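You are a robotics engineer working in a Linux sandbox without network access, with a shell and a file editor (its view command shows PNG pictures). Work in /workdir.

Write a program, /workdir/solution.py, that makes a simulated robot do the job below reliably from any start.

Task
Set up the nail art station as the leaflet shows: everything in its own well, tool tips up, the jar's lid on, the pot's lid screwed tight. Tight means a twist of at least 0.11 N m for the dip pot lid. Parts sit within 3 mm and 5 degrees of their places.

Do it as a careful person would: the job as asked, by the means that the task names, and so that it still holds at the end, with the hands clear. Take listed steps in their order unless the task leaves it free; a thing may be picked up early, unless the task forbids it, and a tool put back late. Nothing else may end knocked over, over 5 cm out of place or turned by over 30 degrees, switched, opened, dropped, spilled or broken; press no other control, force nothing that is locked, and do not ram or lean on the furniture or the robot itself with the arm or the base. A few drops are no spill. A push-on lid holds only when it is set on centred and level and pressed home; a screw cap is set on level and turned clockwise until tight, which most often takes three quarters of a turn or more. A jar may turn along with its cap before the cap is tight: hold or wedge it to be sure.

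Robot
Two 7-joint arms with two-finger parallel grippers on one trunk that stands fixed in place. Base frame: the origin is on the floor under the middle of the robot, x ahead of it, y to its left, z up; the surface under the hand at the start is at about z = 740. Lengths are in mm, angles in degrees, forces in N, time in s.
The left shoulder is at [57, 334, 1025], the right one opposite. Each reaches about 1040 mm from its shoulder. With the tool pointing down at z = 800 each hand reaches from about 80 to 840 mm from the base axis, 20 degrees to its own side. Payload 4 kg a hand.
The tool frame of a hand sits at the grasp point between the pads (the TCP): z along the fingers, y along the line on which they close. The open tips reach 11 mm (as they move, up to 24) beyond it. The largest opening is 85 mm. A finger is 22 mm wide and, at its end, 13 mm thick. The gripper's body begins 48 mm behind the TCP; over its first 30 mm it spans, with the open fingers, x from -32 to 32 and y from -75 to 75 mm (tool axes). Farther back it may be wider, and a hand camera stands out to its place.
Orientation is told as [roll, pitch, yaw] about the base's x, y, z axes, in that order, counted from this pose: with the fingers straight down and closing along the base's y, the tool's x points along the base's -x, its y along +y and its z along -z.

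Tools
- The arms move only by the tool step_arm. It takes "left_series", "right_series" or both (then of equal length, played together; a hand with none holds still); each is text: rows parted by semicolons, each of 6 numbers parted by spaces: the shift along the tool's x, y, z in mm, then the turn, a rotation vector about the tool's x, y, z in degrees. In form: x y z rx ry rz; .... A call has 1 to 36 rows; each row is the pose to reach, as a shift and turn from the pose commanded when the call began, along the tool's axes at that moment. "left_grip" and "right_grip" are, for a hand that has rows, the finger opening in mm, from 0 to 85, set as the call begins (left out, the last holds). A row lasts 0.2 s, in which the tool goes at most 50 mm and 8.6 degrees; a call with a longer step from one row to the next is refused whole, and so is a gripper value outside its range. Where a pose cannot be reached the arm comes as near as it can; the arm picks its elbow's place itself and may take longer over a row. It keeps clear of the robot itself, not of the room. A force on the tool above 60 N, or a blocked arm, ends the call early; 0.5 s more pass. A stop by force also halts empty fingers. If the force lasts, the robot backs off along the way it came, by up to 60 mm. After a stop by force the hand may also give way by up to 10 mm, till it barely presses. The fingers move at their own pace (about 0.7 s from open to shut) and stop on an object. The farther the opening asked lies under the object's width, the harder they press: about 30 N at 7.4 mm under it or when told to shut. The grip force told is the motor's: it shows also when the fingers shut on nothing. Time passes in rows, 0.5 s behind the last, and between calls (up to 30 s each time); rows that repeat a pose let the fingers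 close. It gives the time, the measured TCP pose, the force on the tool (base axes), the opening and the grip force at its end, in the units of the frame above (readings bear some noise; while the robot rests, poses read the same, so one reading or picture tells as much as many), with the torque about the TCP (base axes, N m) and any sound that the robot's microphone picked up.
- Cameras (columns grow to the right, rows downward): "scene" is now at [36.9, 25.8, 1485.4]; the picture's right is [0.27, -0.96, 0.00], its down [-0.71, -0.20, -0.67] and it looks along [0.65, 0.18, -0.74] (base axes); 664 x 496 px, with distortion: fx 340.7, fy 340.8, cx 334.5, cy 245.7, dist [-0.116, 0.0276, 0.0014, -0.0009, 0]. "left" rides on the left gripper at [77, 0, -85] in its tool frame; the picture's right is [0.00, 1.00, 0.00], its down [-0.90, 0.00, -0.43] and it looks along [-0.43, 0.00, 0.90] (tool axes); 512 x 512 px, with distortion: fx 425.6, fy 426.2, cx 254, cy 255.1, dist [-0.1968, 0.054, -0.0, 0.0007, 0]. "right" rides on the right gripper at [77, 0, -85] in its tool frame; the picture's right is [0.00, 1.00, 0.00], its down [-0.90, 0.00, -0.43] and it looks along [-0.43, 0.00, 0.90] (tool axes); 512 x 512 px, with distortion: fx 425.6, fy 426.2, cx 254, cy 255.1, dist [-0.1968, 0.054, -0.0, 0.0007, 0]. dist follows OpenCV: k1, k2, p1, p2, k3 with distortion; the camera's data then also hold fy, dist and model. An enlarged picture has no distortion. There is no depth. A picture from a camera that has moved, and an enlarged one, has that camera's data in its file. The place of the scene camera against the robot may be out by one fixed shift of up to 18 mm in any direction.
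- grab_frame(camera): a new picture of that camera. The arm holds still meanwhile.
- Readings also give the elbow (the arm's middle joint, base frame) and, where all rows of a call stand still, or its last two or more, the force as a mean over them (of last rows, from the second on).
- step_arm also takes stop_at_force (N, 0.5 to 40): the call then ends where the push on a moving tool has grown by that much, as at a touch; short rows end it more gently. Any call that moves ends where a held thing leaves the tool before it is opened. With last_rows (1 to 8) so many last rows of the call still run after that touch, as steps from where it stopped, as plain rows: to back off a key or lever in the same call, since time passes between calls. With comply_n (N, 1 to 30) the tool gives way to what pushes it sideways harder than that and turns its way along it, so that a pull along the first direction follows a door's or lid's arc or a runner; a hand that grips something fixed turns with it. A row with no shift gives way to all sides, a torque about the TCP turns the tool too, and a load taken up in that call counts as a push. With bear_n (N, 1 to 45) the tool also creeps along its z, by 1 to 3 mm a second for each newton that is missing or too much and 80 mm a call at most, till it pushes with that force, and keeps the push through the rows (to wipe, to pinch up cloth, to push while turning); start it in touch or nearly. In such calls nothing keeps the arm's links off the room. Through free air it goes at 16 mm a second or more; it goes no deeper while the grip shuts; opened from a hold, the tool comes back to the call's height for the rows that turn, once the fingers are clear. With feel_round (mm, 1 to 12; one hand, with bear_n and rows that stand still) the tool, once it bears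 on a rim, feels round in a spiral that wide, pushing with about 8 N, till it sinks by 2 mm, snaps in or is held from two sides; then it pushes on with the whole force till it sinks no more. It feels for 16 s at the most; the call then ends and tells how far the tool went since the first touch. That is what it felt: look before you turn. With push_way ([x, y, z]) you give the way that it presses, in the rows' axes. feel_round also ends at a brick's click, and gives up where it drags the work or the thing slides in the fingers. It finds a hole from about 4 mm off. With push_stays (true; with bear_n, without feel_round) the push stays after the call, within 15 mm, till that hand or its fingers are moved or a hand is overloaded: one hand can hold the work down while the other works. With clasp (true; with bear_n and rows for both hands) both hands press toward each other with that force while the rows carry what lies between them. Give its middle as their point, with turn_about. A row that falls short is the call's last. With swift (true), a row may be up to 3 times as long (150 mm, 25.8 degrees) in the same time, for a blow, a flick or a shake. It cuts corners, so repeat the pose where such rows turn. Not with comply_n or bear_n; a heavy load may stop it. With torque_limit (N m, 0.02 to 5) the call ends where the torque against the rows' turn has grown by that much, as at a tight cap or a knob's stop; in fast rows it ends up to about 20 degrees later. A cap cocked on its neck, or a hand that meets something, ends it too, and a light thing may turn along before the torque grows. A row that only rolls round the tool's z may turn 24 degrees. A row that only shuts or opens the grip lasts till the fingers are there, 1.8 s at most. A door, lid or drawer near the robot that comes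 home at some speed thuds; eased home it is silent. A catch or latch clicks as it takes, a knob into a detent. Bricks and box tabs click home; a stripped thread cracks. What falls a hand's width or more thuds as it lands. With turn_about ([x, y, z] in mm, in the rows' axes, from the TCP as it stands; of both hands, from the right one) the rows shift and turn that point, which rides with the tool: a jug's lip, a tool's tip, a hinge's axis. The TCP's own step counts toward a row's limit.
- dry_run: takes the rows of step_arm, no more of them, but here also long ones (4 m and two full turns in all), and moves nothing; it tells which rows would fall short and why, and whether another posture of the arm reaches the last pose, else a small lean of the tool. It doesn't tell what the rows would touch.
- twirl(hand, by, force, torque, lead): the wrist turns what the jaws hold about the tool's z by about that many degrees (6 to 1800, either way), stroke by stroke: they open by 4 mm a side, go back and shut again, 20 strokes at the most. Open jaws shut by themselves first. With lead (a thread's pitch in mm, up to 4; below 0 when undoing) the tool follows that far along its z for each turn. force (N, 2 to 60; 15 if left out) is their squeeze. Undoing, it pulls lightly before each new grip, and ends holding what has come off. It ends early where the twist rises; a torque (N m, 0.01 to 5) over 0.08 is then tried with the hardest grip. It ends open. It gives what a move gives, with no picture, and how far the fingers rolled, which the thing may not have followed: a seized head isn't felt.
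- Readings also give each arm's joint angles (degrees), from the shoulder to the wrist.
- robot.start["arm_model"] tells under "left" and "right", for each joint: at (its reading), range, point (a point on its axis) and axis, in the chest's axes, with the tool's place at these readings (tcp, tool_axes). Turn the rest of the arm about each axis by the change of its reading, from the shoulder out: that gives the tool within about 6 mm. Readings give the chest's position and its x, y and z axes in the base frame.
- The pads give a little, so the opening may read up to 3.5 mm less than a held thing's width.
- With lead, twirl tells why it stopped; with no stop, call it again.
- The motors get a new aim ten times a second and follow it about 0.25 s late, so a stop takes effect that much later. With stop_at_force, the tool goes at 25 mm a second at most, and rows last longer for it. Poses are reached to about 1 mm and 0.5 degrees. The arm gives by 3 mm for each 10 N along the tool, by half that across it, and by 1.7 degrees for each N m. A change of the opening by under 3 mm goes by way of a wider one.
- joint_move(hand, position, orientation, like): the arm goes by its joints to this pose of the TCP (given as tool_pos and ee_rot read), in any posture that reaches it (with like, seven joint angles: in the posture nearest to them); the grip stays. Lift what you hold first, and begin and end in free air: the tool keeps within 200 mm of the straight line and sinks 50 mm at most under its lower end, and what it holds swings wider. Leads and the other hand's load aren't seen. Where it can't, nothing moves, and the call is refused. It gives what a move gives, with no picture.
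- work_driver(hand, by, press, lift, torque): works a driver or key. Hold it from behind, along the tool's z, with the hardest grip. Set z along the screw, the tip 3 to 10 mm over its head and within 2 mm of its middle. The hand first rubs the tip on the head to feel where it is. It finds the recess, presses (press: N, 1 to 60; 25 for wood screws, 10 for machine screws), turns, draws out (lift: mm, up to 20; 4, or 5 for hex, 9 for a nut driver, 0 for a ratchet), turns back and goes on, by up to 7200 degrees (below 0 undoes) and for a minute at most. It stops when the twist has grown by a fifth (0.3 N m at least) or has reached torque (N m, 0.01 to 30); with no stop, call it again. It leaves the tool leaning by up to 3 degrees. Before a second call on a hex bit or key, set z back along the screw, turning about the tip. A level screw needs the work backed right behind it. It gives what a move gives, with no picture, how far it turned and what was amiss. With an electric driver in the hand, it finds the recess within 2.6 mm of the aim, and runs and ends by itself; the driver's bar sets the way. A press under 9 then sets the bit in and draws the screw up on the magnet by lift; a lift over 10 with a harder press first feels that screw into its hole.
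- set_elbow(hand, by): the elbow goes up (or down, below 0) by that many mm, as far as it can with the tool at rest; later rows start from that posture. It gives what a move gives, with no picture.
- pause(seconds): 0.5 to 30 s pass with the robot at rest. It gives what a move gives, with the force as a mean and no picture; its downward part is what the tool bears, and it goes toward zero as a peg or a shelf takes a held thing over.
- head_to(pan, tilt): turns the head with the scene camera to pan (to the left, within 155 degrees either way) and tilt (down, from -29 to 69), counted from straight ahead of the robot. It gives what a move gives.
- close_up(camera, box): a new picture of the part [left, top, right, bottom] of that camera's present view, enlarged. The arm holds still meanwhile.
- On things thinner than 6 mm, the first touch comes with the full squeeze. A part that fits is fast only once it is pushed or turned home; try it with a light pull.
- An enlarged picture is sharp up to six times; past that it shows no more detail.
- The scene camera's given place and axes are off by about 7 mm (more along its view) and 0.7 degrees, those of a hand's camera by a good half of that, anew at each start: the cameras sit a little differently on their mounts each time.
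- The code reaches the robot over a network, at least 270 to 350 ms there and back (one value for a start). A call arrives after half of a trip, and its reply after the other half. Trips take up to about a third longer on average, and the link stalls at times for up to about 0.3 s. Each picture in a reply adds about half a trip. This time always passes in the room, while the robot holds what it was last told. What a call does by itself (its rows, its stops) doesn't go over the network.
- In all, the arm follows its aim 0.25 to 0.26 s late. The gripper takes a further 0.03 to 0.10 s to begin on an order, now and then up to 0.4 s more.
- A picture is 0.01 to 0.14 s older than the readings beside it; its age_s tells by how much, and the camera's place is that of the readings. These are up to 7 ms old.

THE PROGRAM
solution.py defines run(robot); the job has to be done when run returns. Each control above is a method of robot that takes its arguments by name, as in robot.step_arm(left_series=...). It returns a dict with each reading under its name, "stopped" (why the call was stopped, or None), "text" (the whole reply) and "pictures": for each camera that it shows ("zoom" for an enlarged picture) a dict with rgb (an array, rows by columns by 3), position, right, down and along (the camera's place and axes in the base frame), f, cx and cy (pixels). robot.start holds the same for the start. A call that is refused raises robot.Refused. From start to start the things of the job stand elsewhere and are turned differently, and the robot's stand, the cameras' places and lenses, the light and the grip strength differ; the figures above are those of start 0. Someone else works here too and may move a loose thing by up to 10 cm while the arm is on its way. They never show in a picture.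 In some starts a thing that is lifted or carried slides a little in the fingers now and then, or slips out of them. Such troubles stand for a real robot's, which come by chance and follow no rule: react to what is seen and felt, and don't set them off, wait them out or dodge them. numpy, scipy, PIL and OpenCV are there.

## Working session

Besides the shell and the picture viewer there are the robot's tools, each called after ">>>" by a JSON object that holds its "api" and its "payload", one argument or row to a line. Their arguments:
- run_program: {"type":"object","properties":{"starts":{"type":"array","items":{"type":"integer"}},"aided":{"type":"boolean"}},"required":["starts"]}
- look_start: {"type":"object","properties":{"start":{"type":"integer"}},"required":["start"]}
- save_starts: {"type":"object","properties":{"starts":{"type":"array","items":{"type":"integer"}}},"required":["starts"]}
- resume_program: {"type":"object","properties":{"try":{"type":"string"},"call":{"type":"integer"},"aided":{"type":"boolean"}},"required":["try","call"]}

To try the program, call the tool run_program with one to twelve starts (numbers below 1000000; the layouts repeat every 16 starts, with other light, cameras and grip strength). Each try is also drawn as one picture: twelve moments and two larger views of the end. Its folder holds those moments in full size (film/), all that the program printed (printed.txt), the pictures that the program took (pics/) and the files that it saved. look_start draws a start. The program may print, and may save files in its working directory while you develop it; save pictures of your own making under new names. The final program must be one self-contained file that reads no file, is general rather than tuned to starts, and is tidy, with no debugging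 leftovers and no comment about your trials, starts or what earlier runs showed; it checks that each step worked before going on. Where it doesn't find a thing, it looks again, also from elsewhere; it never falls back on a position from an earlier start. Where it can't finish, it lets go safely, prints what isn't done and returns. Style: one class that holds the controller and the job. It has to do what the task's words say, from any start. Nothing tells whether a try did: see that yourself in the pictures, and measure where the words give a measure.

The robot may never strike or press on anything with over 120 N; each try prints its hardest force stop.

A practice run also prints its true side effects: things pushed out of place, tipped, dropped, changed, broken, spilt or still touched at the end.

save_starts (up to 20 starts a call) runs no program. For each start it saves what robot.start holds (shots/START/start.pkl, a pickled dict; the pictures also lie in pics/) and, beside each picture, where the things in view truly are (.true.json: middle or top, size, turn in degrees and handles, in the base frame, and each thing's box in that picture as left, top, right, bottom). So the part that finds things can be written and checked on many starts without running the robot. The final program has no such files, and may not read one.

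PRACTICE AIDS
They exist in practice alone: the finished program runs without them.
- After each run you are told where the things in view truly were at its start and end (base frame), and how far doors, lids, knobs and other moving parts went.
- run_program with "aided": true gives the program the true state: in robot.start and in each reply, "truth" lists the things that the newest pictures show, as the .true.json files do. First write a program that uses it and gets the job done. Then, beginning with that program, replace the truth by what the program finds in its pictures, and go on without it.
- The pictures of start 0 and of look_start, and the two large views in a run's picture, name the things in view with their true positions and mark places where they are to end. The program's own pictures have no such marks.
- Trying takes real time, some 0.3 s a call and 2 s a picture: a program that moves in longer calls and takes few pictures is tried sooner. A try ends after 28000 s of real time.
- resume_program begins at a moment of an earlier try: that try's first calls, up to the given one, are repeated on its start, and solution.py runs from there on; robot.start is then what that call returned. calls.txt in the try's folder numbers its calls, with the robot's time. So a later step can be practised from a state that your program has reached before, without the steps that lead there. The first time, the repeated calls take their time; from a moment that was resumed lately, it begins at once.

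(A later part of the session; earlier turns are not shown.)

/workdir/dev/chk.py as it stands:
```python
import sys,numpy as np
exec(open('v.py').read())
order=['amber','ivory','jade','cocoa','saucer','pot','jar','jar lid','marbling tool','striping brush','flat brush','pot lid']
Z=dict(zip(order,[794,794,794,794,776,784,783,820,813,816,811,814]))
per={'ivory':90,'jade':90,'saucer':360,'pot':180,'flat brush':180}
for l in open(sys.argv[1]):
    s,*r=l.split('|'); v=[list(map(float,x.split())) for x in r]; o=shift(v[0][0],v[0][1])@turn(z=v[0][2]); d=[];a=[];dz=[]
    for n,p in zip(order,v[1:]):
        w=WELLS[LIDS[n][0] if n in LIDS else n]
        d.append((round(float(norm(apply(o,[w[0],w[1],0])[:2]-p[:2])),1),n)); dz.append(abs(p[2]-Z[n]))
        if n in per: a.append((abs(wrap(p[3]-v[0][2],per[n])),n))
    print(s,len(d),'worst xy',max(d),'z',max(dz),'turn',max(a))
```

>>> {"api": "run_program", "payload": {
  "starts": [165,181,163,150,151,153,154,155,156,157,158,184]
}}

```text
start 165: the program ran to its end; ended at 932 s after 386 calls; force stops 0; side effects: none; picture: runs/047_start165/film.png
truly, at the start (base frame, mm): desk organiser middle [382.0, -7.0, 757.0], turned -82.0 degrees; amber polish bottle middle [372.0, -246.0, 778.0], turned 5.0 degrees; ivory polish bottle middle [459.0, -223.0, 778.0], turned -91.0 degrees; jade polish bottle middle [383.0, -309.0, 778.0], turned 145.0 degrees; cocoa polish bottle middle [551.0, -95.0, 778.0], turned 157.0 degrees; mixing saucer middle [535.0, -171.0, 749.0], turned 105.0 degrees; dip pot middle [355.0, 418.0, 772.0], turned -51.0 degrees; wipes jar middle [525.0, 417.0, 769.0], turned 57.0 degrees; wipes jar lid middle [716.0, 223.0, 755.0], turned 53.0 degrees; marbling tool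 middle [452.0, 284.0, 758.0], turned -121.0 degrees; striping brush middle [434.0, 249.0, 758.0], turned -121.0 degrees; flat brush middle [471.0, 320.0, 758.0], turned -121.0 degrees; dip pot lid middle [555.0, 39.0, 747.0], turned -154.0 degrees; brush rest middle [442.0, 291.0, 749.0], turned -121.0 degrees; teal mailer right inner wall middle [393.0, 505.0, 741.0], turned to -0.0 degrees (shut 90.0, open 0.0); teal mailer right wall top middle [393.0, 535.0, 741.0], turned to -0.0 degrees (shut 90.0, open 0.0)
truly, at the end (base frame, mm): desk organiser middle [382.0, -7.0, 757.0], turned -82.0 degrees; amber polish bottle middle [324.0, 103.0, 794.0], turned 48.0 degrees; ivory polish bottle middle [331.0, 51.0, 794.0], turned 9.0 degrees; jade polish bottle middle [338.0, 0.0, 794.0], turned -82.0 degrees; cocoa polish bottle middle [345.0, -53.0, 794.0], turned -180.0 degrees; mixing saucer middle [358.0, -120.0, 776.0], turned -82.0 degrees; dip pot middle [405.0, 108.0, 784.0], turned -82.0 degrees; wipes jar middle [417.0, 30.0, 783.0], turned 19.0 degrees; wipes jar lid middle [417.0, 30.0, 820.0], turned 45.0 degrees; marbling tool middle [432.0, -40.0, 813.0], turned -83.0 degrees; striping brush middle [438.0, -80.0, 816.0], turned -97.0 degrees; flat brush middle [443.0, -120.0, 811.0], turned -82.0 degrees; dip pot lid middle [405.0, 108.0, 814.0], turned 63.0 degrees; pleated filter middle [448.0, -580.0, 750.0], turned -85.0 degrees; teal mailer right back ear middle [471.0, 574.0, 741.0], turned to 0.0 degrees (shut 90.0, open 0.0); teal mailer right outer wall middle [393.0, 565.0, 741.0], turned to -0.0 degrees (shut 90.0, open 0.0)
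truly, parts that move: teal mailer right inner wall turns from 90 (shut) to 0 (open) degrees: -0 at the start, -0 to -0 on the way, -0 at the end; teal mailer right wall top turns from 90 (shut) to 0 (open) degrees: -0 at the start, -0 to -0 on the way, -0 at the end; teal mailer right back ear turns from 90 (shut) to 0 (open) degrees: 0 at the start, 0 to 0 on the way, 0 at the end; teal mailer right outer wall turns from 90 (shut) to 0 (open) degrees: -0 at the start, -0 to -0 on the way, -0 at the end; teal mailer right lid wing turns from 90 (shut) to 0 (open) degrees: 0 at the start, 0 to 0 on the way, 0 at the end
Could not put away (saucer) - it slipped out of the fingers
The station is set up.

start 181: the program ran to its end; ended at 825 s after 364 calls; force stops 0; side effects: none; picture: runs/047_start181/film.png
truly, at the start (base frame, mm): desk organiser middle [382.0, -7.0, 757.0], turned -82.0 degrees; amber polish bottle middle [372.0, -246.0, 778.0], turned 5.0 degrees; ivory polish bottle middle [459.0, -223.0, 778.0], turned -91.0 degrees; jade polish bottle middle [383.0, -309.0, 778.0], turned 145.0 degrees; cocoa polish bottle middle [551.0, -95.0, 778.0], turned 157.0 degrees; mixing saucer middle [535.0, -171.0, 749.0], turned 105.0 degrees; dip pot middle [355.0, 418.0, 772.0], turned -51.0 degrees; wipes jar middle [525.0, 417.0, 769.0], turned 57.0 degrees; wipes jar lid middle [716.0, 223.0, 755.0], turned 53.0 degrees; marbling tool middle [452.0, 284.0, 758.0], turned -121.0 degrees; striping brush middle [434.0, 249.0, 758.0], turned -121.0 degrees; flat brush middle [471.0, 320.0, 758.0], turned -121.0 degrees; dip pot lid middle [555.0, 39.0, 747.0], turned -154.0 degrees; brush rest middle [442.0, 291.0, 749.0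], turned -121.0 degrees; station leaflet middle [753.0, -86.0, 873.0], turned -81.0 degrees; teal mailer right inner wall middle [393.0, 505.0, 741.0], turned to -0.0 degrees (shut 90.0, open 0.0)
truly, at the end (base frame, mm): desk organiser middle [382.0, -7.0, 757.0], turned -82.0 degrees; amber polish bottle middle [324.0, 103.0, 794.0], turned 43.0 degrees; ivory polish bottle middle [332.0, 51.0, 794.0], turned 8.0 degrees; jade polish bottle middle [339.0, 0.0, 794.0], turned -170.0 degrees; cocoa polish bottle middle [347.0, -53.0, 794.0], turned 165.0 degrees; mixing saucer middle [357.0, -119.0, 776.0], turned -82.0 degrees; dip pot middle [407.0, 108.0, 784.0], turned -83.0 degrees; wipes jar middle [418.0, 31.0, 783.0], turned 21.0 degrees; wipes jar lid middle [418.0, 31.0, 820.0], turned 47.0 degrees; marbling tool middle [432.0, -40.0, 813.0], turned -111.0 degrees; striping brush middle [438.0, -79.0, 816.0], turned -98.0 degrees; flat brush middle [443.0, -119.0, 811.0], turned -82.0 degrees; dip pot lid middle [407.0, 108.0, 814.0], turned 17.0 degrees; pleated filter middle [448.0, -580.0, 750.0], turned -85.0 degrees; teal mailer right back ear middle [471.0, 574.0, 741.0], turned to 0.0 degrees (shut 90.0, open 0.0); teal mailer right outer wall middle [393.0, 565.0, 741.0], turned to -0.0 degrees (shut 90.0, open 0.0)
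truly, parts that move: teal mailer right inner wall turns from 90 (shut) to 0 (open) degrees: -0 at the start, -0 to -0 on the way, -0 at the end; teal mailer right back ear turns from 90 (shut) to 0 (open) degrees: 0 at the start, 0 to 0 on the way, 0 at the end; teal mailer right outer wall turns from 90 (shut) to 0 (open) degrees: -0 at the start, -0 to -0 on the way, -0 at the end; teal mailer right wall top turns from 90 (shut) to 0 (open) degrees: -0 at the start, -0 to -0 on the way, -0 at the end; teal mailer right lid wing turns from 90 (shut) to 0 (open) degrees: 0 at the start, 0 to 0 on the way, 0 at the end
The station is set up.

start 163: the program ran to its end; ended at 873 s after 375 calls; force stops 0; side effects: none; picture: runs/047_start163/film.png
truly, at the start (base frame, mm): desk organiser middle [394.0, -4.0, 757.0], turned -95.0 degrees; amber polish bottle middle [377.0, -233.0, 778.0], turned -26.0 degrees; ivory polish bottle middle [632.0, -244.0, 778.0], turned 57.0 degrees; jade polish bottle middle [304.0, -255.0, 778.0], turned -116.0 degrees; cocoa polish bottle middle [452.0, -204.0, 778.0], turned -144.0 degrees; mixing saucer middle [528.0, -270.0, 749.0], turned 107.0 degrees; dip pot middle [547.0, 21.0, 772.0], turned 134.0 degrees; wipes jar middle [592.0, 351.0, 769.0], turned -135.0 degrees; wipes jar lid middle [575.0, 196.0, 755.0], turned -127.0 degrees; marbling tool middle [405.0, 296.0, 758.0], turned -58.0 degrees; striping brush middle [429.0, 264.0, 758.0], turned -58.0 degrees; flat brush middle [382.0, 329.0, 758.0], turned -58.0 degrees; dip pot lid middle [707.0, -293.0, 747.0], turned 179.0 degrees; station leaflet middle [766.0, 69.0, 873.0], turned -92.0 degrees; brush rest middle [395.0,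 289.0, 749.0], turned -58.0 degrees; pleated filter middle [448.0, -515.0, 750.0], turned -94.0 degrees
truly, at the end (base frame, mm): desk organiser middle [394.0, -4.0, 757.0], turned -95.0 degrees; amber polish bottle middle [362.0, 116.0, 794.0], turned 3.0 degrees; ivory polish bottle middle [359.0, 64.0, 794.0], turned 175.0 degrees; jade polish bottle middle [354.0, 12.0, 794.0], turned 175.0 degrees; cocoa polish bottle middle [350.0, -40.0, 794.0], turned -133.0 degrees; mixing saucer middle [346.0, -108.0, 776.0], turned -95.0 degrees; dip pot middle [444.0, 101.0, 784.0], turned 85.0 degrees; wipes jar middle [437.0, 25.0, 783.0], turned -171.0 degrees; wipes jar lid middle [436.0, 26.0, 820.0], turned -137.0 degrees; marbling tool middle [435.0, -48.0, 813.0], turned -96.0 degrees; striping brush middle [433.0, -88.0, 816.0], turned -111.0 degrees; flat brush middle [429.0, -127.0, 811.0], turned -95.0 degrees; dip pot lid middle [444.0, 101.0, 814.0], turned 47.0 degrees; pleated filter middle [448.0, -515.0, 750.0], turned -94.0 degrees; teal mailer right back ear middle [471.0, 524.0, 741.0], turned to 0.0 degrees (shut 90.0, open 0.0); pleated filter middle [448.0, -630.0, 750.0], turned -85.0 degrees
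truly, parts that move: teal mailer right back ear turns from 90 (shut) to 0 (open) degrees: 0 at the start, 0 to 0 on the way, 0 at the end; teal mailer back wall turns from 90 (shut) to 0 (open) degrees: -0 at the start, -0 to -0 on the way, -0 at the end; teal mailer right outer wall turns from 90 (shut) to 0 (open) degrees: -0 at the start, -0 to -0 on the way, -0 at the end; teal mailer right lid wing turns from 90 (shut) to 0 (open) degrees: 0 at the start, 0 to 0 on the way, 0 at the end; teal mailer right inner wall turns from 90 (shut) to 0 (open) degrees: -0 at the start, -0 to -0 on the way, -0 at the end; teal mailer right wall top turns from 90 (shut) to 0 (open) degrees: -0 at the start, -0 to -0 on the way, -0 at the end
The station is set up.

start 150: the program ran to its end; ended at 808 s after 324 calls; force stops 0; side effects: none; picture: runs/047_start150/film.png
truly, at the start (base frame, mm): desk organiser middle [498.0, 90.0, 757.0], turned -90.0 degrees; amber polish bottle middle [373.0, 14.0, 778.0], turned 39.0 degrees; ivory polish bottle middle [668.0, -253.0, 778.0], turned -107.0 degrees; jade polish bottle middle [659.0, -21.0, 778.0], turned -57.0 degrees; cocoa polish bottle middle [714.0, 40.0, 778.0], turned -97.0 degrees; mixing saucer middle [678.0, -145.0, 749.0], turned -104.0 degrees; dip pot middle [709.0, 231.0, 772.0], turned -23.0 degrees; wipes jar middle [676.0, 404.0, 769.0], turned 134.0 degrees; wipes jar lid middle [672.0, 119.0, 755.0], turned 22.0 degrees; marbling tool middle [503.0, 392.0, 758.0], turned -99.0 degrees; striping brush middle [500.0, 352.0, 758.0], turned -99.0 degrees; flat brush middle [508.0, 431.0, 758.0], turned -99.0 degrees; dip pot lid middle [509.0, -211.0, 747.0], turned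 158.0 degrees; brush rest middle [492.0, 394.0, 749.0], turned -99.0 degrees; teal mailer right inner wall middle [493.0, 554.0, 741.0], turned to -0.0 degrees (shut 90.0, open 0.0); teal mailer right wall top middle [493.0, 585.0, 741.0], turned to -0.0 degrees (shut 90.0, open 0.0)
truly, at the end (base frame, mm): desk organiser middle [498.0, 90.0, 757.0], turned -90.0 degrees; amber polish bottle middle [457.0, 208.0, 794.0], turned 40.0 degrees; ivory polish bottle middle [456.0, 155.0, 794.0], turned 0.0 degrees; jade polish bottle middle [456.0, 103.0, 794.0], turned 0.0 degrees; cocoa polish bottle middle [456.0, 50.0, 794.0], turned -81.0 degrees; mixing saucer middle [459.0, -18.0, 776.0], turned -90.0 degrees; dip pot middle [539.0, 200.0, 784.0], turned -90.0 degrees; wipes jar middle [539.0, 122.0, 783.0], turned 102.0 degrees; wipes jar lid middle [538.0, 122.0, 820.0], turned 20.0 degrees; marbling tool middle [543.0, 50.0, 813.0], turned -120.0 degrees; striping brush middle [543.0, 10.0, 816.0], turned -105.0 degrees; flat brush middle [543.0, -30.0, 811.0], turned -90.0 degrees; dip pot lid middle [539.0, 200.0, 814.0], turned 24.0 degrees; wrist rest middle [433.0, -470.0, 757.0], turned -92.0 degrees; teal mailer right inner wall middle [493.0, 554.0, 741.0], turned to -0.0 degrees (shut 90.0, open 0.0); teal mailer right wall top middle [493.0, 585.0, 741.0], turned to -0.0 degrees (shut 90.0, open 0.0)
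truly, parts that move: teal mailer right inner wall turns from 90 (shut) to 0 (open) degrees: -0 at the start, -0 to -0 on the way, -0 at the end; teal mailer right wall top turns from 90 (shut) to 0 (open) degrees: -0 at the start, -0 to -0 on the way, -0 at the end; teal mailer right outer wall turns from 90 (shut) to 0 (open) degrees: -0 at the start, -0 to -0 on the way, -0 at the end; teal mailer right lid wing turns from 90 (shut) to 0 (open) degrees: 0 at the start, 0 to 0 on the way, 0 at the end
The station is set up.

start 151: the program ran to its end; ended at 810 s after 333 calls; force stops 0; side effects: none; picture: runs/047_start151/film.png
truly, at the start (base frame, mm): desk organiser middle [439.0, 12.0, 757.0], turned -92.0 degrees; amber polish bottle middle [450.0, -282.0, 778.0], turned 170.0 degrees; ivory polish bottle middle [453.0, -194.0, 778.0], turned 138.0 degrees; jade polish bottle middle [335.0, -182.0, 778.0], turned 85.0 degrees; cocoa polish bottle middle [649.0, -160.0, 778.0], turned 26.0 degrees; mixing saucer middle [597.0, -16.0, 749.0], turned -110.0 degrees; dip pot middle [628.0, 311.0, 772.0], turned 13.0 degrees; wipes jar middle [585.0, 438.0, 769.0], turned 137.0 degrees; wipes jar lid middle [330.0, 241.0, 755.0], turned -110.0 degrees; marbling tool middle [494.0, 270.0, 758.0], turned -64.0 degrees; striping brush middle [514.0, 236.0, 758.0], turned -64.0 degrees; flat brush middle [475.0, 306.0, 758.0], turned -64.0 degrees; dip pot lid middle [350.0, -257.0, 747.0], turned -97.0 degrees; brush rest middle [483.0, 265.0, 749.0], turned -64.0 degrees; station leaflet middle [827.0, -9.0, 873.0], turned -93.0 degrees; pleated filter middle [498.0, -465.0, 750.0], turned -94.0 degrees
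truly, at the end (base frame, mm): desk organiser middle [439.0, 12.0, 757.0], turned -92.0 degrees; amber polish bottle middle [403.0, 131.0, 794.0], turned -163.0 degrees; ivory polish bottle middle [400.0, 78.0, 794.0], turned 178.0 degrees; jade polish bottle middle [398.0, 26.0, 794.0], turned 178.0 degrees; cocoa polish bottle middle [396.0, -26.0, 794.0], turned 38.0 degrees; mixing saucer middle [395.0, -94.0, 776.0], turned -93.0 degrees; dip pot middle [483.0, 120.0, 784.0], turned -92.0 degrees; wipes jar middle [481.0, 42.0, 783.0], turned 105.0 degrees; wipes jar lid middle [480.0, 43.0, 820.0], turned -114.0 degrees; marbling tool middle [482.0, -30.0, 813.0], turned -122.0 degrees; striping brush middle [481.0, -70.0, 816.0], turned -108.0 degrees; flat brush middle [479.0, -110.0, 811.0], turned -93.0 degrees; dip pot lid middle [483.0, 120.0, 814.0], turned 97.0 degrees; wrist rest middle [383.0, -520.0, 757.0], turned -92.0 degrees; pleated filter middle [498.0, -580.0, 750.0], turned -85.0 degrees; teal mailer right outer wall middle [443.0, 565.0, 741.0], turned to -0.0 degrees (shut 90.0, open 0.0)
truly, parts that move: teal mailer right outer wall turns from 90 (shut) to 0 (open) degrees: -0 at the start, -0 to -0 on the way, -0 at the end; teal mailer right wall top turns from 90 (shut) to 0 (open) degrees: -0 at the start, -0 to -0 on the way, -0 at the end; teal mailer right inner wall turns from 90 (shut) to 0 (open) degrees: -0 at the start, -0 to -0 on the way, -0 at the end; teal mailer right lid wing turns from 90 (shut) to 0 (open) degrees: 0 at the start, 0 to 0 on the way, 0 at the end; teal mailer right back ear turns from 90 (shut) to 0 (open) degrees: 0 at the start, 0 to 0 on the way, 0 at the end
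The station is set up.

start 153: the program ran to its end; ended at 913 s after 429 calls; force stops 0; side effects: none; picture: runs/047_start153/film.png
truly, at the start (base frame, mm): desk organiser middle [427.0, 93.0, 757.0], turned -98.0 degrees; amber polish bottle middle [498.0, -157.0, 778.0], turned -90.0 degrees; ivory polish bottle middle [551.0, -111.0, 778.0], turned 106.0 degrees; jade polish bottle middle [469.0, -256.0, 778.0], turned 32.0 degrees; cocoa polish bottle middle [347.0, -115.0, 778.0], turned -94.0 degrees; mixing saucer middle [698.0, -156.0, 749.0], turned -52.0 degrees; dip pot middle [677.0, 276.0, 772.0], turned 91.0 degrees; wipes jar middle [570.0, 481.0, 769.0], turned 113.0 degrees; wipes jar lid middle [589.0, 194.0, 755.0], turned -52.0 degrees; marbling tool middle [489.0, 345.0, 758.0], turned -100.0 degrees; striping brush middle [485.0, 305.0, 758.0], turned -100.0 degrees; flat brush middle [494.0, 385.0, 758.0], turned -100.0 degrees; dip pot lid middle [582.0, 17.0, 747.0], turned -133.0 degrees; brush rest middle [477.0, 347.0, 749.0], turned -100.0 degrees; teal mailer right inner wall middle [443.0, 555.0, 741.0], turned to -0.0 degrees (shut 90.0, open 0.0); teal mailer right wall top middle [443.0, 585.0, 741.0], turned to -0.0 degrees (shut 90.0, open 0.0)
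truly, at the end (base frame, mm): desk organiser middle [427.0, 93.0, 757.0], turned -98.0 degrees; amber polish bottle middle [401.0, 215.0, 794.0], turned -83.0 degrees; ivory polish bottle middle [393.0, 163.0, 794.0], turned 172.0 degrees; jade polish bottle middle [387.0, 111.0, 794.0], turned 82.0 degrees; cocoa polish bottle middle [379.0, 60.0, 794.0], turned -56.0 degrees; mixing saucer middle [374.0, -8.0, 776.0], turned -98.0 degrees; dip pot middle [482.0, 197.0, 784.0], turned 82.0 degrees; wipes jar middle [471.0, 120.0, 783.0], turned 90.0 degrees; wipes jar lid middle [470.0, 120.0, 820.0], turned -41.0 degrees; marbling tool middle [467.0, 48.0, 813.0], turned -127.0 degrees; striping brush middle [461.0, 8.0, 816.0], turned -112.0 degrees; flat brush middle [456.0, -31.0, 811.0], turned -97.0 degrees; dip pot lid middle [482.0, 197.0, 814.0], turned 54.0 degrees; teal mailer right inner wall middle [443.0, 555.0, 741.0], turned to -0.0 degrees (shut 90.0, open 0.0); pleated filter middle [498.0, -530.0, 750.0], turned -85.0 degrees; teal mailer right wall top middle [443.0, 585.0, 741.0], turned to -0.0 degrees (shut 90.0, open 0.0)
truly, parts that move: teal mailer right inner wall turns from 90 (shut) to 0 (open) degrees: -0 at the start, -0 to -0 on the way, -0 at the end; teal mailer right wall top turns from 90 (shut) to 0 (open) degrees: -0 at the start, -0 to -0 on the way, -0 at the end; teal mailer right outer wall turns from 90 (shut) to 0 (open) degrees: -0 at the start, -0 to -0 on the way, -0 at the end; teal mailer right back ear turns from 90 (shut) to 0 (open) degrees: 0 at the start, 0 to 0 on the way, 0 at the end; teal mailer right lid wing turns from 90 (shut) to 0 (open) degrees: 0 at the start, 0 to 0 on the way, 0 at the end
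The station is set up.

start 154: the program ran to its end; ended at 896 s after 379 calls; force stops 0; side effects: none; picture: runs/047_start154/film.png
truly, at the start (base frame, mm): desk organiser middle [501.0, 65.0, 757.0], turned -89.0 degrees; amber polish bottle middle [732.0, -230.0, 778.0], turned 64.0 degrees; ivory polish bottle middle [413.0, -289.0, 778.0], turned 72.0 degrees; jade polish bottle middle [363.0, 57.0, 778.0], turned -122.0 degrees; cocoa polish bottle middle [658.0, -25.0, 778.0], turned -76.0 degrees; mixing saucer middle [443.0, -180.0, 749.0], turned -85.0 degrees; dip pot middle [679.0, -106.0, 772.0], turned 99.0 degrees; wipes jar middle [669.0, 431.0, 769.0], turned -115.0 degrees; wipes jar lid middle [543.0, -188.0, 755.0], turned -164.0 degrees; marbling tool middle [537.0, 301.0, 758.0], turned -95.0 degrees; striping brush middle [536.0, 261.0, 758.0], turned -95.0 degrees; flat brush middle [539.0, 341.0, 758.0], turned -95.0 degrees; dip pot lid middle [531.0, -278.0, 747.0], turned 173.0 degrees; brush rest middle [525.0, 302.0, 749.0], turned -95.0 degrees; pleated filter middle [548.0, -465.0, 750.0], turned -94.0 degrees; teal mailer right inner wall middle [493.0, 504.0, 741.0], turned to -0.0 degrees (shut 90.0, open 0.0)
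truly, at the end (base frame, mm): desk organiser middle [501.0, 65.0, 757.0], turned -89.0 degrees; amber polish bottle middle [457.0, 182.0, 794.0], turned 95.0 degrees; ivory polish bottle middle [457.0, 129.0, 794.0], turned -179.0 degrees; jade polish bottle middle [460.0, 77.0, 794.0], turned -90.0 degrees; cocoa polish bottle middle [461.0, 25.0, 794.0], turned -45.0 degrees; mixing saucer middle [463.0, -43.0, 776.0], turned -89.0 degrees; dip pot middle [539.0, 176.0, 784.0], turned 92.0 degrees; wipes jar middle [541.0, 98.0, 783.0], turned -147.0 degrees; wipes jar lid middle [541.0, 98.0, 820.0], turned -149.0 degrees; marbling tool middle [547.0, 26.0, 813.0], turned -89.0 degrees; striping brush middle [548.0, -14.0, 816.0], turned -104.0 degrees; flat brush middle [548.0, -54.0, 811.0], turned -89.0 degrees; dip pot lid middle [539.0, 176.0, 814.0], turned 11.0 degrees; wrist rest middle [433.0, -520.0, 757.0], turned -92.0 degrees; teal mailer right outer wall middle [493.0, 565.0, 741.0], turned to -0.0 degrees (shut 90.0, open 0.0); teal mailer right wall top middle [493.0, 535.0, 741.0], turned to -0.0 degrees (shut 90.0, open 0.0)
truly, parts that move: teal mailer right inner wall turns from 90 (shut) to 0 (open) degrees: -0 at the start, -0 to -0 on the way, -0 at the end; teal mailer right outer wall turns from 90 (shut) to 0 (open) degrees: -0 at the start, -0 to -0 on the way, -0 at the end; teal mailer right wall top turns from 90 (shut) to 0 (open) degrees: -0 at the start, -0 to -0 on the way, -0 at the end; teal mailer right front ear turns from 90 (shut) to 0 (open) degrees: -0 at the start, -0 to -0 on the way, -0 at the end; teal mailer right lid wing turns from 90 (shut) to 0 (open) degrees: 0 at the start, 0 to 0 on the way, 0 at the end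; teal mailer right back ear turns from 90 (shut) to 0 (open) degrees: 0 at the start, 0 to 0 on the way, 0 at the end
The station is set up.

start 155: the program ran to its end; ended at 798 s after 321 calls; force stops 0; side effects: none; picture: runs/047_start155/film.png
truly, at the start (base frame, mm): desk organiser middle [488.0, -45.0, 757.0], turned -91.0 degrees; amber polish bottle middle [369.0, -193.0, 778.0], turned -173.0 degrees; ivory polish bottle middle [533.0, -431.0, 778.0], turned 168.0 degrees; jade polish bottle middle [421.0, -370.0, 778.0], turned 178.0 degrees; cocoa polish bottle middle [364.0, 15.0, 778.0], turned -90.0 degrees; mixing saucer middle [552.0, -309.0, 749.0], turned -48.0 degrees; dip pot middle [662.0, 151.0, 772.0], turned 51.0 degrees; wipes jar middle [616.0, 235.0, 769.0], turned 159.0 degrees; wipes jar lid middle [632.0, -204.0, 755.0], turned 127.0 degrees; marbling tool middle [473.0, 252.0, 758.0], turned -110.0 degrees; striping brush middle [462.0, 213.0, 758.0], turned -110.0 degrees; flat brush middle [485.0, 290.0, 758.0], turned -110.0 degrees; dip pot lid middle [464.0, -277.0, 747.0], turned 1.0 degrees; brush rest middle [462.0, 256.0, 749.0], turned -110.0 degrees; teal mailer right inner wall middle [493.0, 404.0, 741.0], turned to -0.0 degrees (shut 90.0, open 0.0); teal mailer right wall top middle [493.0, 435.0, 741.0], turned to -0.0 degrees (shut 90.0, open 0.0)
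truly, at the end (base frame, mm): desk organiser middle [488.0, -45.0, 757.0], turned -91.0 degrees; amber polish bottle middle [449.0, 73.0, 794.0], turned -144.0 degrees; ivory polish bottle middle [448.0, 20.0, 794.0], turned -91.0 degrees; jade polish bottle middle [446.0, -31.0, 794.0], turned -91.0 degrees; cocoa polish bottle middle [446.0, -84.0, 794.0], turned -91.0 degrees; mixing saucer middle [445.0, -152.0, 776.0], turned -91.0 degrees; dip pot middle [530.0, 64.0, 784.0], turned -91.0 degrees; wipes jar middle [529.0, -14.0, 783.0], turned 128.0 degrees; wipes jar lid middle [528.0, -14.0, 820.0], turned 156.0 degrees; marbling tool middle [532.0, -86.0, 813.0], turned -92.0 degrees; striping brush middle [531.0, -126.0, 816.0], turned -107.0 degrees; flat brush middle [530.0, -166.0, 811.0], turned -91.0 degrees; dip pot lid middle [530.0, 64.0, 814.0], turned -149.0 degrees; wrist rest middle [433.0, -620.0, 757.0], turned -92.0 degrees; teal mailer middle [493.0, 580.0, 741.0], turned -90.0 degrees; teal mailer front wall middle [414.0, 580.0, 741.0], turned to 0.0 degrees (shut 90.0, open 0.0)
truly, parts that move: teal mailer right inner wall turns from 90 (shut) to 0 (open) degrees: -0 at the start, -0 to -0 on the way, -0 at the end; teal mailer right wall top turns from 90 (shut) to 0 (open) degrees: -0 at the start, -0 to -0 on the way, -0 at the end; teal mailer front wall turns from 90 (shut) to 0 (open) degrees: 0 at the start, 0 to 0 on the way, 0 at the end; teal mailer right front ear turns from 90 (shut) to 0 (open) degrees: -0 at the start, -0 to -0 on the way, -0 at the end
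The station is set up.

start 156: the program ran to its end; ended at 1007 s after 403 calls; force stops 0; side effects: none; picture: runs/047_start156/film.png
truly, at the start (base frame, mm): desk organiser middle [522.0, 96.0, 757.0], turned -84.0 degrees; amber polish bottle middle [457.0, -156.0, 778.0], turned 74.0 degrees; ivory polish bottle middle [420.0, -243.0, 778.0], turned 159.0 degrees; jade polish bottle middle [620.0, -171.0, 778.0], turned 1.0 degrees; cocoa polish bottle middle [659.0, 42.0, 778.0], turned -119.0 degrees; mixing saucer middle [540.0, -133.0, 749.0], turned 96.0 degrees; dip pot middle [713.0, 210.0, 772.0], turned -145.0 degrees; wipes jar middle [709.0, 491.0, 769.0], turned -22.0 degrees; wipes jar lid middle [698.0, -111.0, 755.0], turned -134.0 degrees; marbling tool middle [528.0, 364.0, 758.0], turned -76.0 degrees; striping brush middle [541.0, 325.0, 758.0], turned -76.0 degrees; flat brush middle [517.0, 402.0, 758.0], turned -76.0 degrees; dip pot lid middle [825.0, -147.0, 747.0], turned 107.0 degrees; brush rest middle [517.0, 361.0, 749.0], turned -76.0 degrees; pleated filter middle [548.0, -415.0, 750.0], turned -94.0 degrees; wrist rest middle [433.0, -470.0, 757.0], turned -92.0 degrees
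truly, at the end (base frame, mm): desk organiser middle [522.0, 96.0, 757.0], turned -84.0 degrees; amber polish bottle middle [467.0, 209.0, 794.0], turned 50.0 degrees; ivory polish bottle middle [473.0, 156.0, 794.0], turned -174.0 degrees; jade polish bottle middle [479.0, 104.0, 794.0], turned 96.0 degrees; cocoa polish bottle middle [485.0, 52.0, 794.0], turned -143.0 degrees; mixing saucer middle [494.0, -15.0, 776.0], turned -84.0 degrees; dip pot middle [551.0, 209.0, 784.0], turned 97.0 degrees; wipes jar middle [560.0, 132.0, 783.0], turned -46.0 degrees; wipes jar lid middle [559.0, 132.0, 820.0], turned -113.0 degrees; marbling tool middle [571.0, 61.0, 813.0], turned -84.0 degrees; striping brush middle [575.0, 21.0, 816.0], turned -99.0 degrees; flat brush middle [580.0, -19.0, 811.0], turned -84.0 degrees; dip pot lid middle [550.0, 209.0, 814.0], turned -56.0 degrees; teal mailer right inner wall middle [493.0, 555.0, 741.0], turned to -0.0 degrees (shut 90.0, open 0.0); teal mailer right wall top middle [493.0, 585.0, 741.0], turned to -0.0 degrees (shut 90.0, open 0.0); wrist rest middle [433.0, -470.0, 757.0], turned -92.0 degrees
truly, parts that move: teal mailer right inner wall turns from 90 (shut) to 0 (open) degrees: -0 at the start, -0 to -0 on the way, -0 at the end; teal mailer right wall top turns from 90 (shut) to 0 (open) degrees: -0 at the start, -0 to -0 on the way, -0 at the end; teal mailer right outer wall turns from 90 (shut) to 0 (open) degrees: -0 at the start, -0 to -0 on the way, -0 at the end; teal mailer right lid wing turns from 90 (shut) to 0 (open) degrees: 0 at the start, 0 to 0 on the way, 0 at the end; teal mailer right back ear turns from 90 (shut) to 0 (open) degrees: 0 at the start, 0 to 0 on the way, 0 at the end
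Could not put away (pot lid) - it is not where it was
The station is set up.

start 157: the program ran to its end; ended at 840 s after 358 calls; force stops 0; side effects: none; picture: runs/047_start157/film.png
truly, at the start (base frame, mm): desk organiser middle [536.0, -87.0, 757.0], turned -92.0 degrees; amber polish bottle middle [488.0, -282.0, 778.0], turned 4.0 degrees; ivory polish bottle middle [706.0, -403.0, 778.0], turned 74.0 degrees; jade polish bottle middle [636.0, -398.0, 778.0], turned -111.0 degrees; cocoa polish bottle middle [487.0, -350.0, 778.0], turned 59.0 degrees; mixing saucer middle [679.0, -206.0, 749.0], turned 118.0 degrees; dip pot middle [662.0, 290.0, 772.0], turned 85.0 degrees; wipes jar middle [714.0, 98.0, 769.0], turned 90.0 degrees; wipes jar lid middle [730.0, -14.0, 755.0], turned 54.0 degrees; marbling tool middle [588.0, 193.0, 758.0], turned -94.0 degrees; striping brush middle [589.0, 153.0, 758.0], turned -94.0 degrees; flat brush middle [590.0, 233.0, 758.0], turned -94.0 degrees; dip pot lid middle [704.0, -102.0, 747.0], turned 113.0 degrees; brush rest middle [576.0, 194.0, 749.0], turned -94.0 degrees; teal mailer right inner wall middle [543.0, 404.0, 741.0], turned to -0.0 degrees (shut 90.0, open 0.0); teal mailer right wall top middle [543.0, 435.0, 741.0], turned to -0.0 degrees (shut 90.0, open 0.0)
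truly, at the end (base frame, mm): desk organiser middle [536.0, -87.0, 757.0], turned -92.0 degrees; amber polish bottle middle [499.0, 32.0, 794.0], turned 31.0 degrees; ivory polish bottle middle [497.0, -21.0, 794.0], turned 178.0 degrees; jade polish bottle middle [495.0, -73.0, 794.0], turned -1.0 degrees; cocoa polish bottle middle [493.0, -125.0, 794.0], turned 72.0 degrees; mixing saucer middle [492.0, -193.0, 776.0], turned -92.0 degrees; dip pot middle [581.0, 22.0, 784.0], turned -91.0 degrees; wipes jar middle [578.0, -56.0, 783.0], turned 58.0 degrees; wipes jar lid middle [578.0, -57.0, 820.0], turned 80.0 degrees; marbling tool middle [579.0, -129.0, 813.0], turned -92.0 degrees; striping brush middle [578.0, -169.0, 816.0], turned -108.0 degrees; flat brush middle [576.0, -209.0, 811.0], turned -93.0 degrees; dip pot lid middle [581.0, 22.0, 814.0], turned -98.0 degrees; wrist rest middle [483.0, -620.0, 757.0], turned -92.0 degrees; teal mailer front wall middle [464.0, 580.0, 741.0], turned to 0.0 degrees (shut 90.0, open 0.0); teal mailer middle [543.0, 580.0, 741.0], turned -90.0 degrees
truly, parts that move: teal mailer right inner wall turns from 90 (shut) to 0 (open) degrees: -0 at the start, -0 to -0 on the way, -0 at the end; teal mailer right wall top turns from 90 (shut) to 0 (open) degrees: -0 at the start, -0 to -0 on the way, -0 at the end; teal mailer front wall turns from 90 (shut) to 0 (open) degrees: 0 at the start, 0 to 0 on the way, 0 at the end; teal mailer right front ear turns from 90 (shut) to 0 (open) degrees: -0 at the start, -0 to -0 on the way, -0 at the end; teal mailer right back ear turns from 90 (shut) to 0 (open) degrees: 0 at the start, 0 to 0 on the way, 0 at the end
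The station is set up.

start 158: the program ran to its end; ended at 989 s after 411 calls; force stops 0; side effects: none; picture: runs/047_start158/film.png
truly, at the start (base frame, mm): desk organiser middle [598.0, 140.0, 757.0], turned -90.0 degrees; amber polish bottle middle [465.0, 42.0, 778.0], turned 136.0 degrees; ivory polish bottle middle [592.0, -138.0, 778.0], turned 167.0 degrees; jade polish bottle middle [600.0, -72.0, 778.0], turned -99.0 degrees; cocoa polish bottle middle [717.0, 119.0, 778.0], turned -94.0 degrees; mixing saucer middle [670.0, -68.0, 749.0], turned 28.0 degrees; dip pot middle [780.0, 201.0, 772.0], turned 153.0 degrees; wipes jar middle [673.0, 522.0, 769.0], turned 157.0 degrees; wipes jar lid middle [783.0, 329.0, 755.0], turned 115.0 degrees; marbling tool middle [546.0, 414.0, 758.0], turned -88.0 degrees; striping brush middle [551.0, 374.0, 758.0], turned -88.0 degrees; flat brush middle [544.0, 454.0, 758.0], turned -88.0 degrees; dip pot lid middle [672.0, -179.0, 747.0], turned 120.0 degrees; brush rest middle [534.0, 414.0, 749.0], turned -88.0 degrees; pleated filter middle [648.0, -365.0, 750.0], turned -94.0 degrees; wrist rest middle [533.0, -420.0, 757.0], turned -92.0 degrees
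truly, at the end (base frame, mm): desk organiser middle [598.0, 140.0, 757.0], turned -90.0 degrees; amber polish bottle middle [557.0, 259.0, 794.0], turned 92.0 degrees; ivory polish bottle middle [556.0, 205.0, 794.0], turned -90.0 degrees; jade polish bottle middle [557.0, 151.0, 794.0], turned -180.0 degrees; cocoa polish bottle middle [557.0, 100.0, 794.0], turned -109.0 degrees; mixing saucer middle [558.0, 33.0, 776.0], turned -90.0 degrees; dip pot middle [638.0, 250.0, 784.0], turned 89.0 degrees; wipes jar middle [638.0, 173.0, 783.0], turned 143.0 degrees; wipes jar lid middle [638.0, 173.0, 820.0], turned 118.0 degrees; marbling tool middle [643.0, 100.0, 813.0], turned -60.0 degrees; striping brush middle [644.0, 60.0, 816.0], turned -75.0 degrees; flat brush middle [643.0, 20.0, 811.0], turned -90.0 degrees; dip pot lid middle [638.0, 250.0, 814.0], turned -31.0 degrees; dust collector case middle [583.0, -670.0, 780.0], turned -90.0 degrees; wrist rest middle [533.0, -420.0, 757.0], turned -92.0 degrees; teal mailer right front ear middle [515.0, 674.0, 741.0], turned to -0.0 degrees (shut 90.0, open 0.0)
truly, parts that move: teal mailer right front ear turns from 90 (shut) to 0 (open) degrees: -0 at the start, -0 to -0 on the way, -0 at the end; teal mailer right inner wall turns from 90 (shut) to 0 (open) degrees: -0 at the start, -0 to -0 on the way, -0 at the end; teal mailer right wall top turns from 90 (shut) to 0 (open) degrees: -0 at the start, -0 to -0 on the way, -0 at the end; teal mailer right back ear turns from 90 (shut) to 0 (open) degrees: 0 at the start, 0 to 0 on the way, 0 at the end
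The station is set up.

start 184: the program ran to its end; ended at 993 s after 401 calls; force stops 0; side effects: none; picture: runs/047_start184/film.png
truly, at the start (base frame, mm): desk organiser middle [517.0, 100.0, 757.0], turned 0.0 degrees; amber polish bottle middle [383.0, -105.0, 778.0], turned 163.0 degrees; ivory polish bottle middle [567.0, -58.0, 778.0], turned 36.0 degrees; jade polish bottle middle [652.0, -161.0, 778.0], turned -123.0 degrees; cocoa polish bottle middle [505.0, -233.0, 778.0], turned 92.0 degrees; mixing saucer middle [486.0, -158.0, 749.0], turned 24.0 degrees; dip pot middle [682.0, 277.0, 772.0], turned 38.0 degrees; wipes jar middle [852.0, 305.0, 769.0], turned 9.0 degrees; wipes jar lid middle [582.0, 403.0, 755.0], turned 10.0 degrees; marbling tool middle [429.0, 305.0, 758.0], turned -85.0 degrees; striping brush middle [436.0, 266.0, 758.0], turned -85.0 degrees; flat brush middle [423.0, 345.0, 758.0], turned -85.0 degrees; dip pot lid middle [612.0, -258.0, 747.0], turned 119.0 degrees; brush rest middle [417.0, 304.0, 749.0], turned -85.0 degrees; teal mailer right inner wall middle [493.0, 504.0, 741.0], turned to -0.0 degrees (shut 90.0, open 0.0); teal mailer right wall top middle [493.0, 535.0, 741.0], turned to -0.0 degrees (shut 90.0, open 0.0)
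truly, at the end (base frame, mm): desk organiser middle [517.0, 100.0, 757.0], turned 0.0 degrees; amber polish bottle middle [399.0, 58.0, 794.0], turned 178.0 degrees; ivory polish bottle middle [454.0, 59.0, 794.0], turned -1.0 degrees; jade polish bottle middle [504.0, 59.0, 794.0], turned 179.0 degrees; cocoa polish bottle middle [557.0, 59.0, 794.0], turned 122.0 degrees; mixing saucer middle [625.0, 61.0, 776.0], turned 0.0 degrees; dip pot middle [407.0, 140.0, 784.0], turned 0.0 degrees; wipes jar middle [485.0, 140.0, 783.0], turned 115.0 degrees; wipes jar lid middle [486.0, 140.0, 820.0], turned -19.0 degrees; marbling tool middle [557.0, 145.0, 813.0], turned -15.0 degrees; striping brush middle [597.0, 145.0, 816.0], turned -16.0 degrees; flat brush middle [637.0, 146.0, 811.0], turned 0.0 degrees; dip pot lid middle [407.0, 140.0, 814.0], turned -17.0 degrees; wrist rest middle [433.0, -520.0, 757.0], turned -92.0 degrees; teal mailer right outer wall middle [493.0, 565.0, 741.0], turned to -0.0 degrees (shut 90.0, open 0.0); teal mailer right wall top middle [493.0, 535.0, 741.0], turned to -0.0 degrees (shut 90.0, open 0.0)
truly, parts that move: teal mailer right inner wall turns from 90 (shut) to 0 (open) degrees: -0 at the start, -0 to -0 on the way, -0 at the end; teal mailer right wall top turns from 90 (shut) to 0 (open) degrees: -0 at the start, -0 to -0 on the way, -0 at the end; teal mailer right outer wall turns from 90 (shut) to 0 (open) degrees: -0 at the start, -0 to -0 on the way, -0 at the end; teal mailer right front ear turns from 90 (shut) to 0 (open) degrees: -0 at the start, -0 to -0 on the way, -0 at the end; teal mailer right back ear turns from 90 (shut) to 0 (open) degrees: 0 at the start, 0 to 0 on the way, 0 at the end
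Could not get ready - the organiser cannot be seen from enough sides
Could not put away (pot) - it slipped out of the fingers
The station is set up.
```

```bash
cd /workdir/dev; cat > e047.txt <<'E'
165|382 -7 -82|324 103 794 48|331 51 794 9|338 0 794 -82|345 -53 794 -180|358 -120 776 -82|405 108 784 -82|417 30 783 19|417 30 820 45|432 -40 813 -83|438 -80 816 -97|443 -120 811 -82|405 108 814 63
181|382 -7 -82|324 103 794 43|332 51 794 8|339 0 794 -170|347 -53 794 165|357 -119 776 -82|407 108 784 -83|418 31 783 21|418 31 820 47|432 -40 813 -111|438 -79 816 -98|443 -119 811 -82|407 108 814 17
163|394 -4 -95|362 116 794 3|359 64 794 175|354 12 794 175|350 -40 794 -133|346 -108 776 -95|444 101 784 85|437 25 783 -171|436 26 820 -137|435 -48 813 -96|433 -88 816 -111|429 -127 811 -95|444 101 814 47
150|498 90 -90|457 208 794 40|456 155 794 0|456 103 794 0|456 50 794 -81|459 -18 776 -90|539 200 784 -90|539 122 783 102|538 122 820 20|543 50 813 -120|543 10 816 -105|543 -30 811 -90|539 200 814 24
151|439 12 -92|403 131 794 -163|400 78 794 178|398 26 794 178|396 -26 794 38|395 -94 776 -93|483 120 784 -92|481 42 783 105|480 43 820 -114|482 -30 813 -122|481 -70 816 -108|479 -110 811 -93|483 120 814 97
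153|427 93 -98|401 215 794 -83|393 163 794 172|387 111 794 82|379 60 794 -56|374 -8 776 -98|482 197 784 82|471 120 783 90|470 120 820 -41|467 48 813 -127|461 8 816 -112|456 -31 811 -97|482 197 814 54
154|501 65 -89|457 182 794 95|457 129 794 -179|460 77 794 -90|461 25 794 -45|463 -43 776 -89|539 176 784 92|541 98 783 -147|541 98 820 -149|547 26 813 -89|548 -14 816 -104|548 -54 811 -89|539 176 814 11
155|488 -45 -91|449 73 794 -144|448 20 794 -91|446 -31 794 -91|446 -84 794 -91|445 -152 776 -91|530 64 784 -91|529 -14 783 128|528 -14 820 156|532 -86 813 -92|531 -126 816 -107|530 -166 811 -91|530 64 814 -149
156|522 96 -84|467 209 794 50|473 156 794 -174|479 104 794 96|485 52 794 -143|494 -15 776 -84|551 209 784 97|560 132 783 -46|559 132 820 -113|571 61 813 -84|575 21 816 -99|580 -19 811 -84|550 209 814 -56
157|536 -87 -92|499 32 794 31|497 -21 794 178|495 -73 794 -1|493 -125 794 72|492 -193 776 -92|581 22 784 -91|578 -56 783 58|578 -57 820 80|579 -129 813 -92|578 -169 816 -108|576 -209 811 -93|581 22 814 -98
158|598 140 -90|557 259 794 92|556 205 794 -90|557 151 794 -180|557 100 794 -109|558 33 776 -90|638 250 784 89|638 173 783 143|638 173 820 118|643 100 813 -60|644 60 816 -75|643 20 811 -90|638 250 814 -31
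184|517 100 0|399 58 794 178|454 59 794 -1|504 59 794 179|557 59 794 122|625 61 776 0|407 140 784 0|485 140 783 115|486 140 820 -19|557 145 813 -15|597 145 816 -16|637 146 811 0|407 140 814 -17
E
python3 chk.py e047.txt; python3 t61.py 047 /tmp/mv3.png; grep -il "thud" ../runs/047_start*/calls.txt; head -5 ../runs/047_start184/calls.txt
```

```text
165 12 worst xy (1.8, 'pot lid') z 0.0 turn (1.0, 'ivory')
181 12 worst xy (1.2, 'cocoa') z 0.0 turn (2.0, 'jade')
163 12 worst xy (1.7, 'jar lid') z 0.0 turn (0.0, 'saucer')
150 12 worst xy (1.1, 'saucer') z 0.0 turn (0.0, 'saucer')
151 12 worst xy (1.4, 'amber') z 0.0 turn (1.0, 'saucer')
153 12 worst xy (1.9, 'ivory') z 0.0 turn (1.0, 'flat brush')
154 12 worst xy (1.4, 'ivory') z 0.0 turn (1.0, 'pot')
155 12 worst xy (1.4, 'saucer') z 0.0 turn (0.0, 'saucer')
156 12 worst xy (1.4, 'amber') z 0.0 turn (1.0, 'pot')
157 12 worst xy (1.3, 'flat brush') z 0.0 turn (1.0, 'pot')
158 12 worst xy (1.5, 'jade') z 0.0 turn (1.0, 'pot')
184 12 worst xy (1.5, 'ivory') z 0.0 turn (1.0, 'jade')
1 6.2 s step_arm
2 12.5 s step_arm
3 13.9 s head_to
4 14.2 s close_up
5 14.9 s close_up
```

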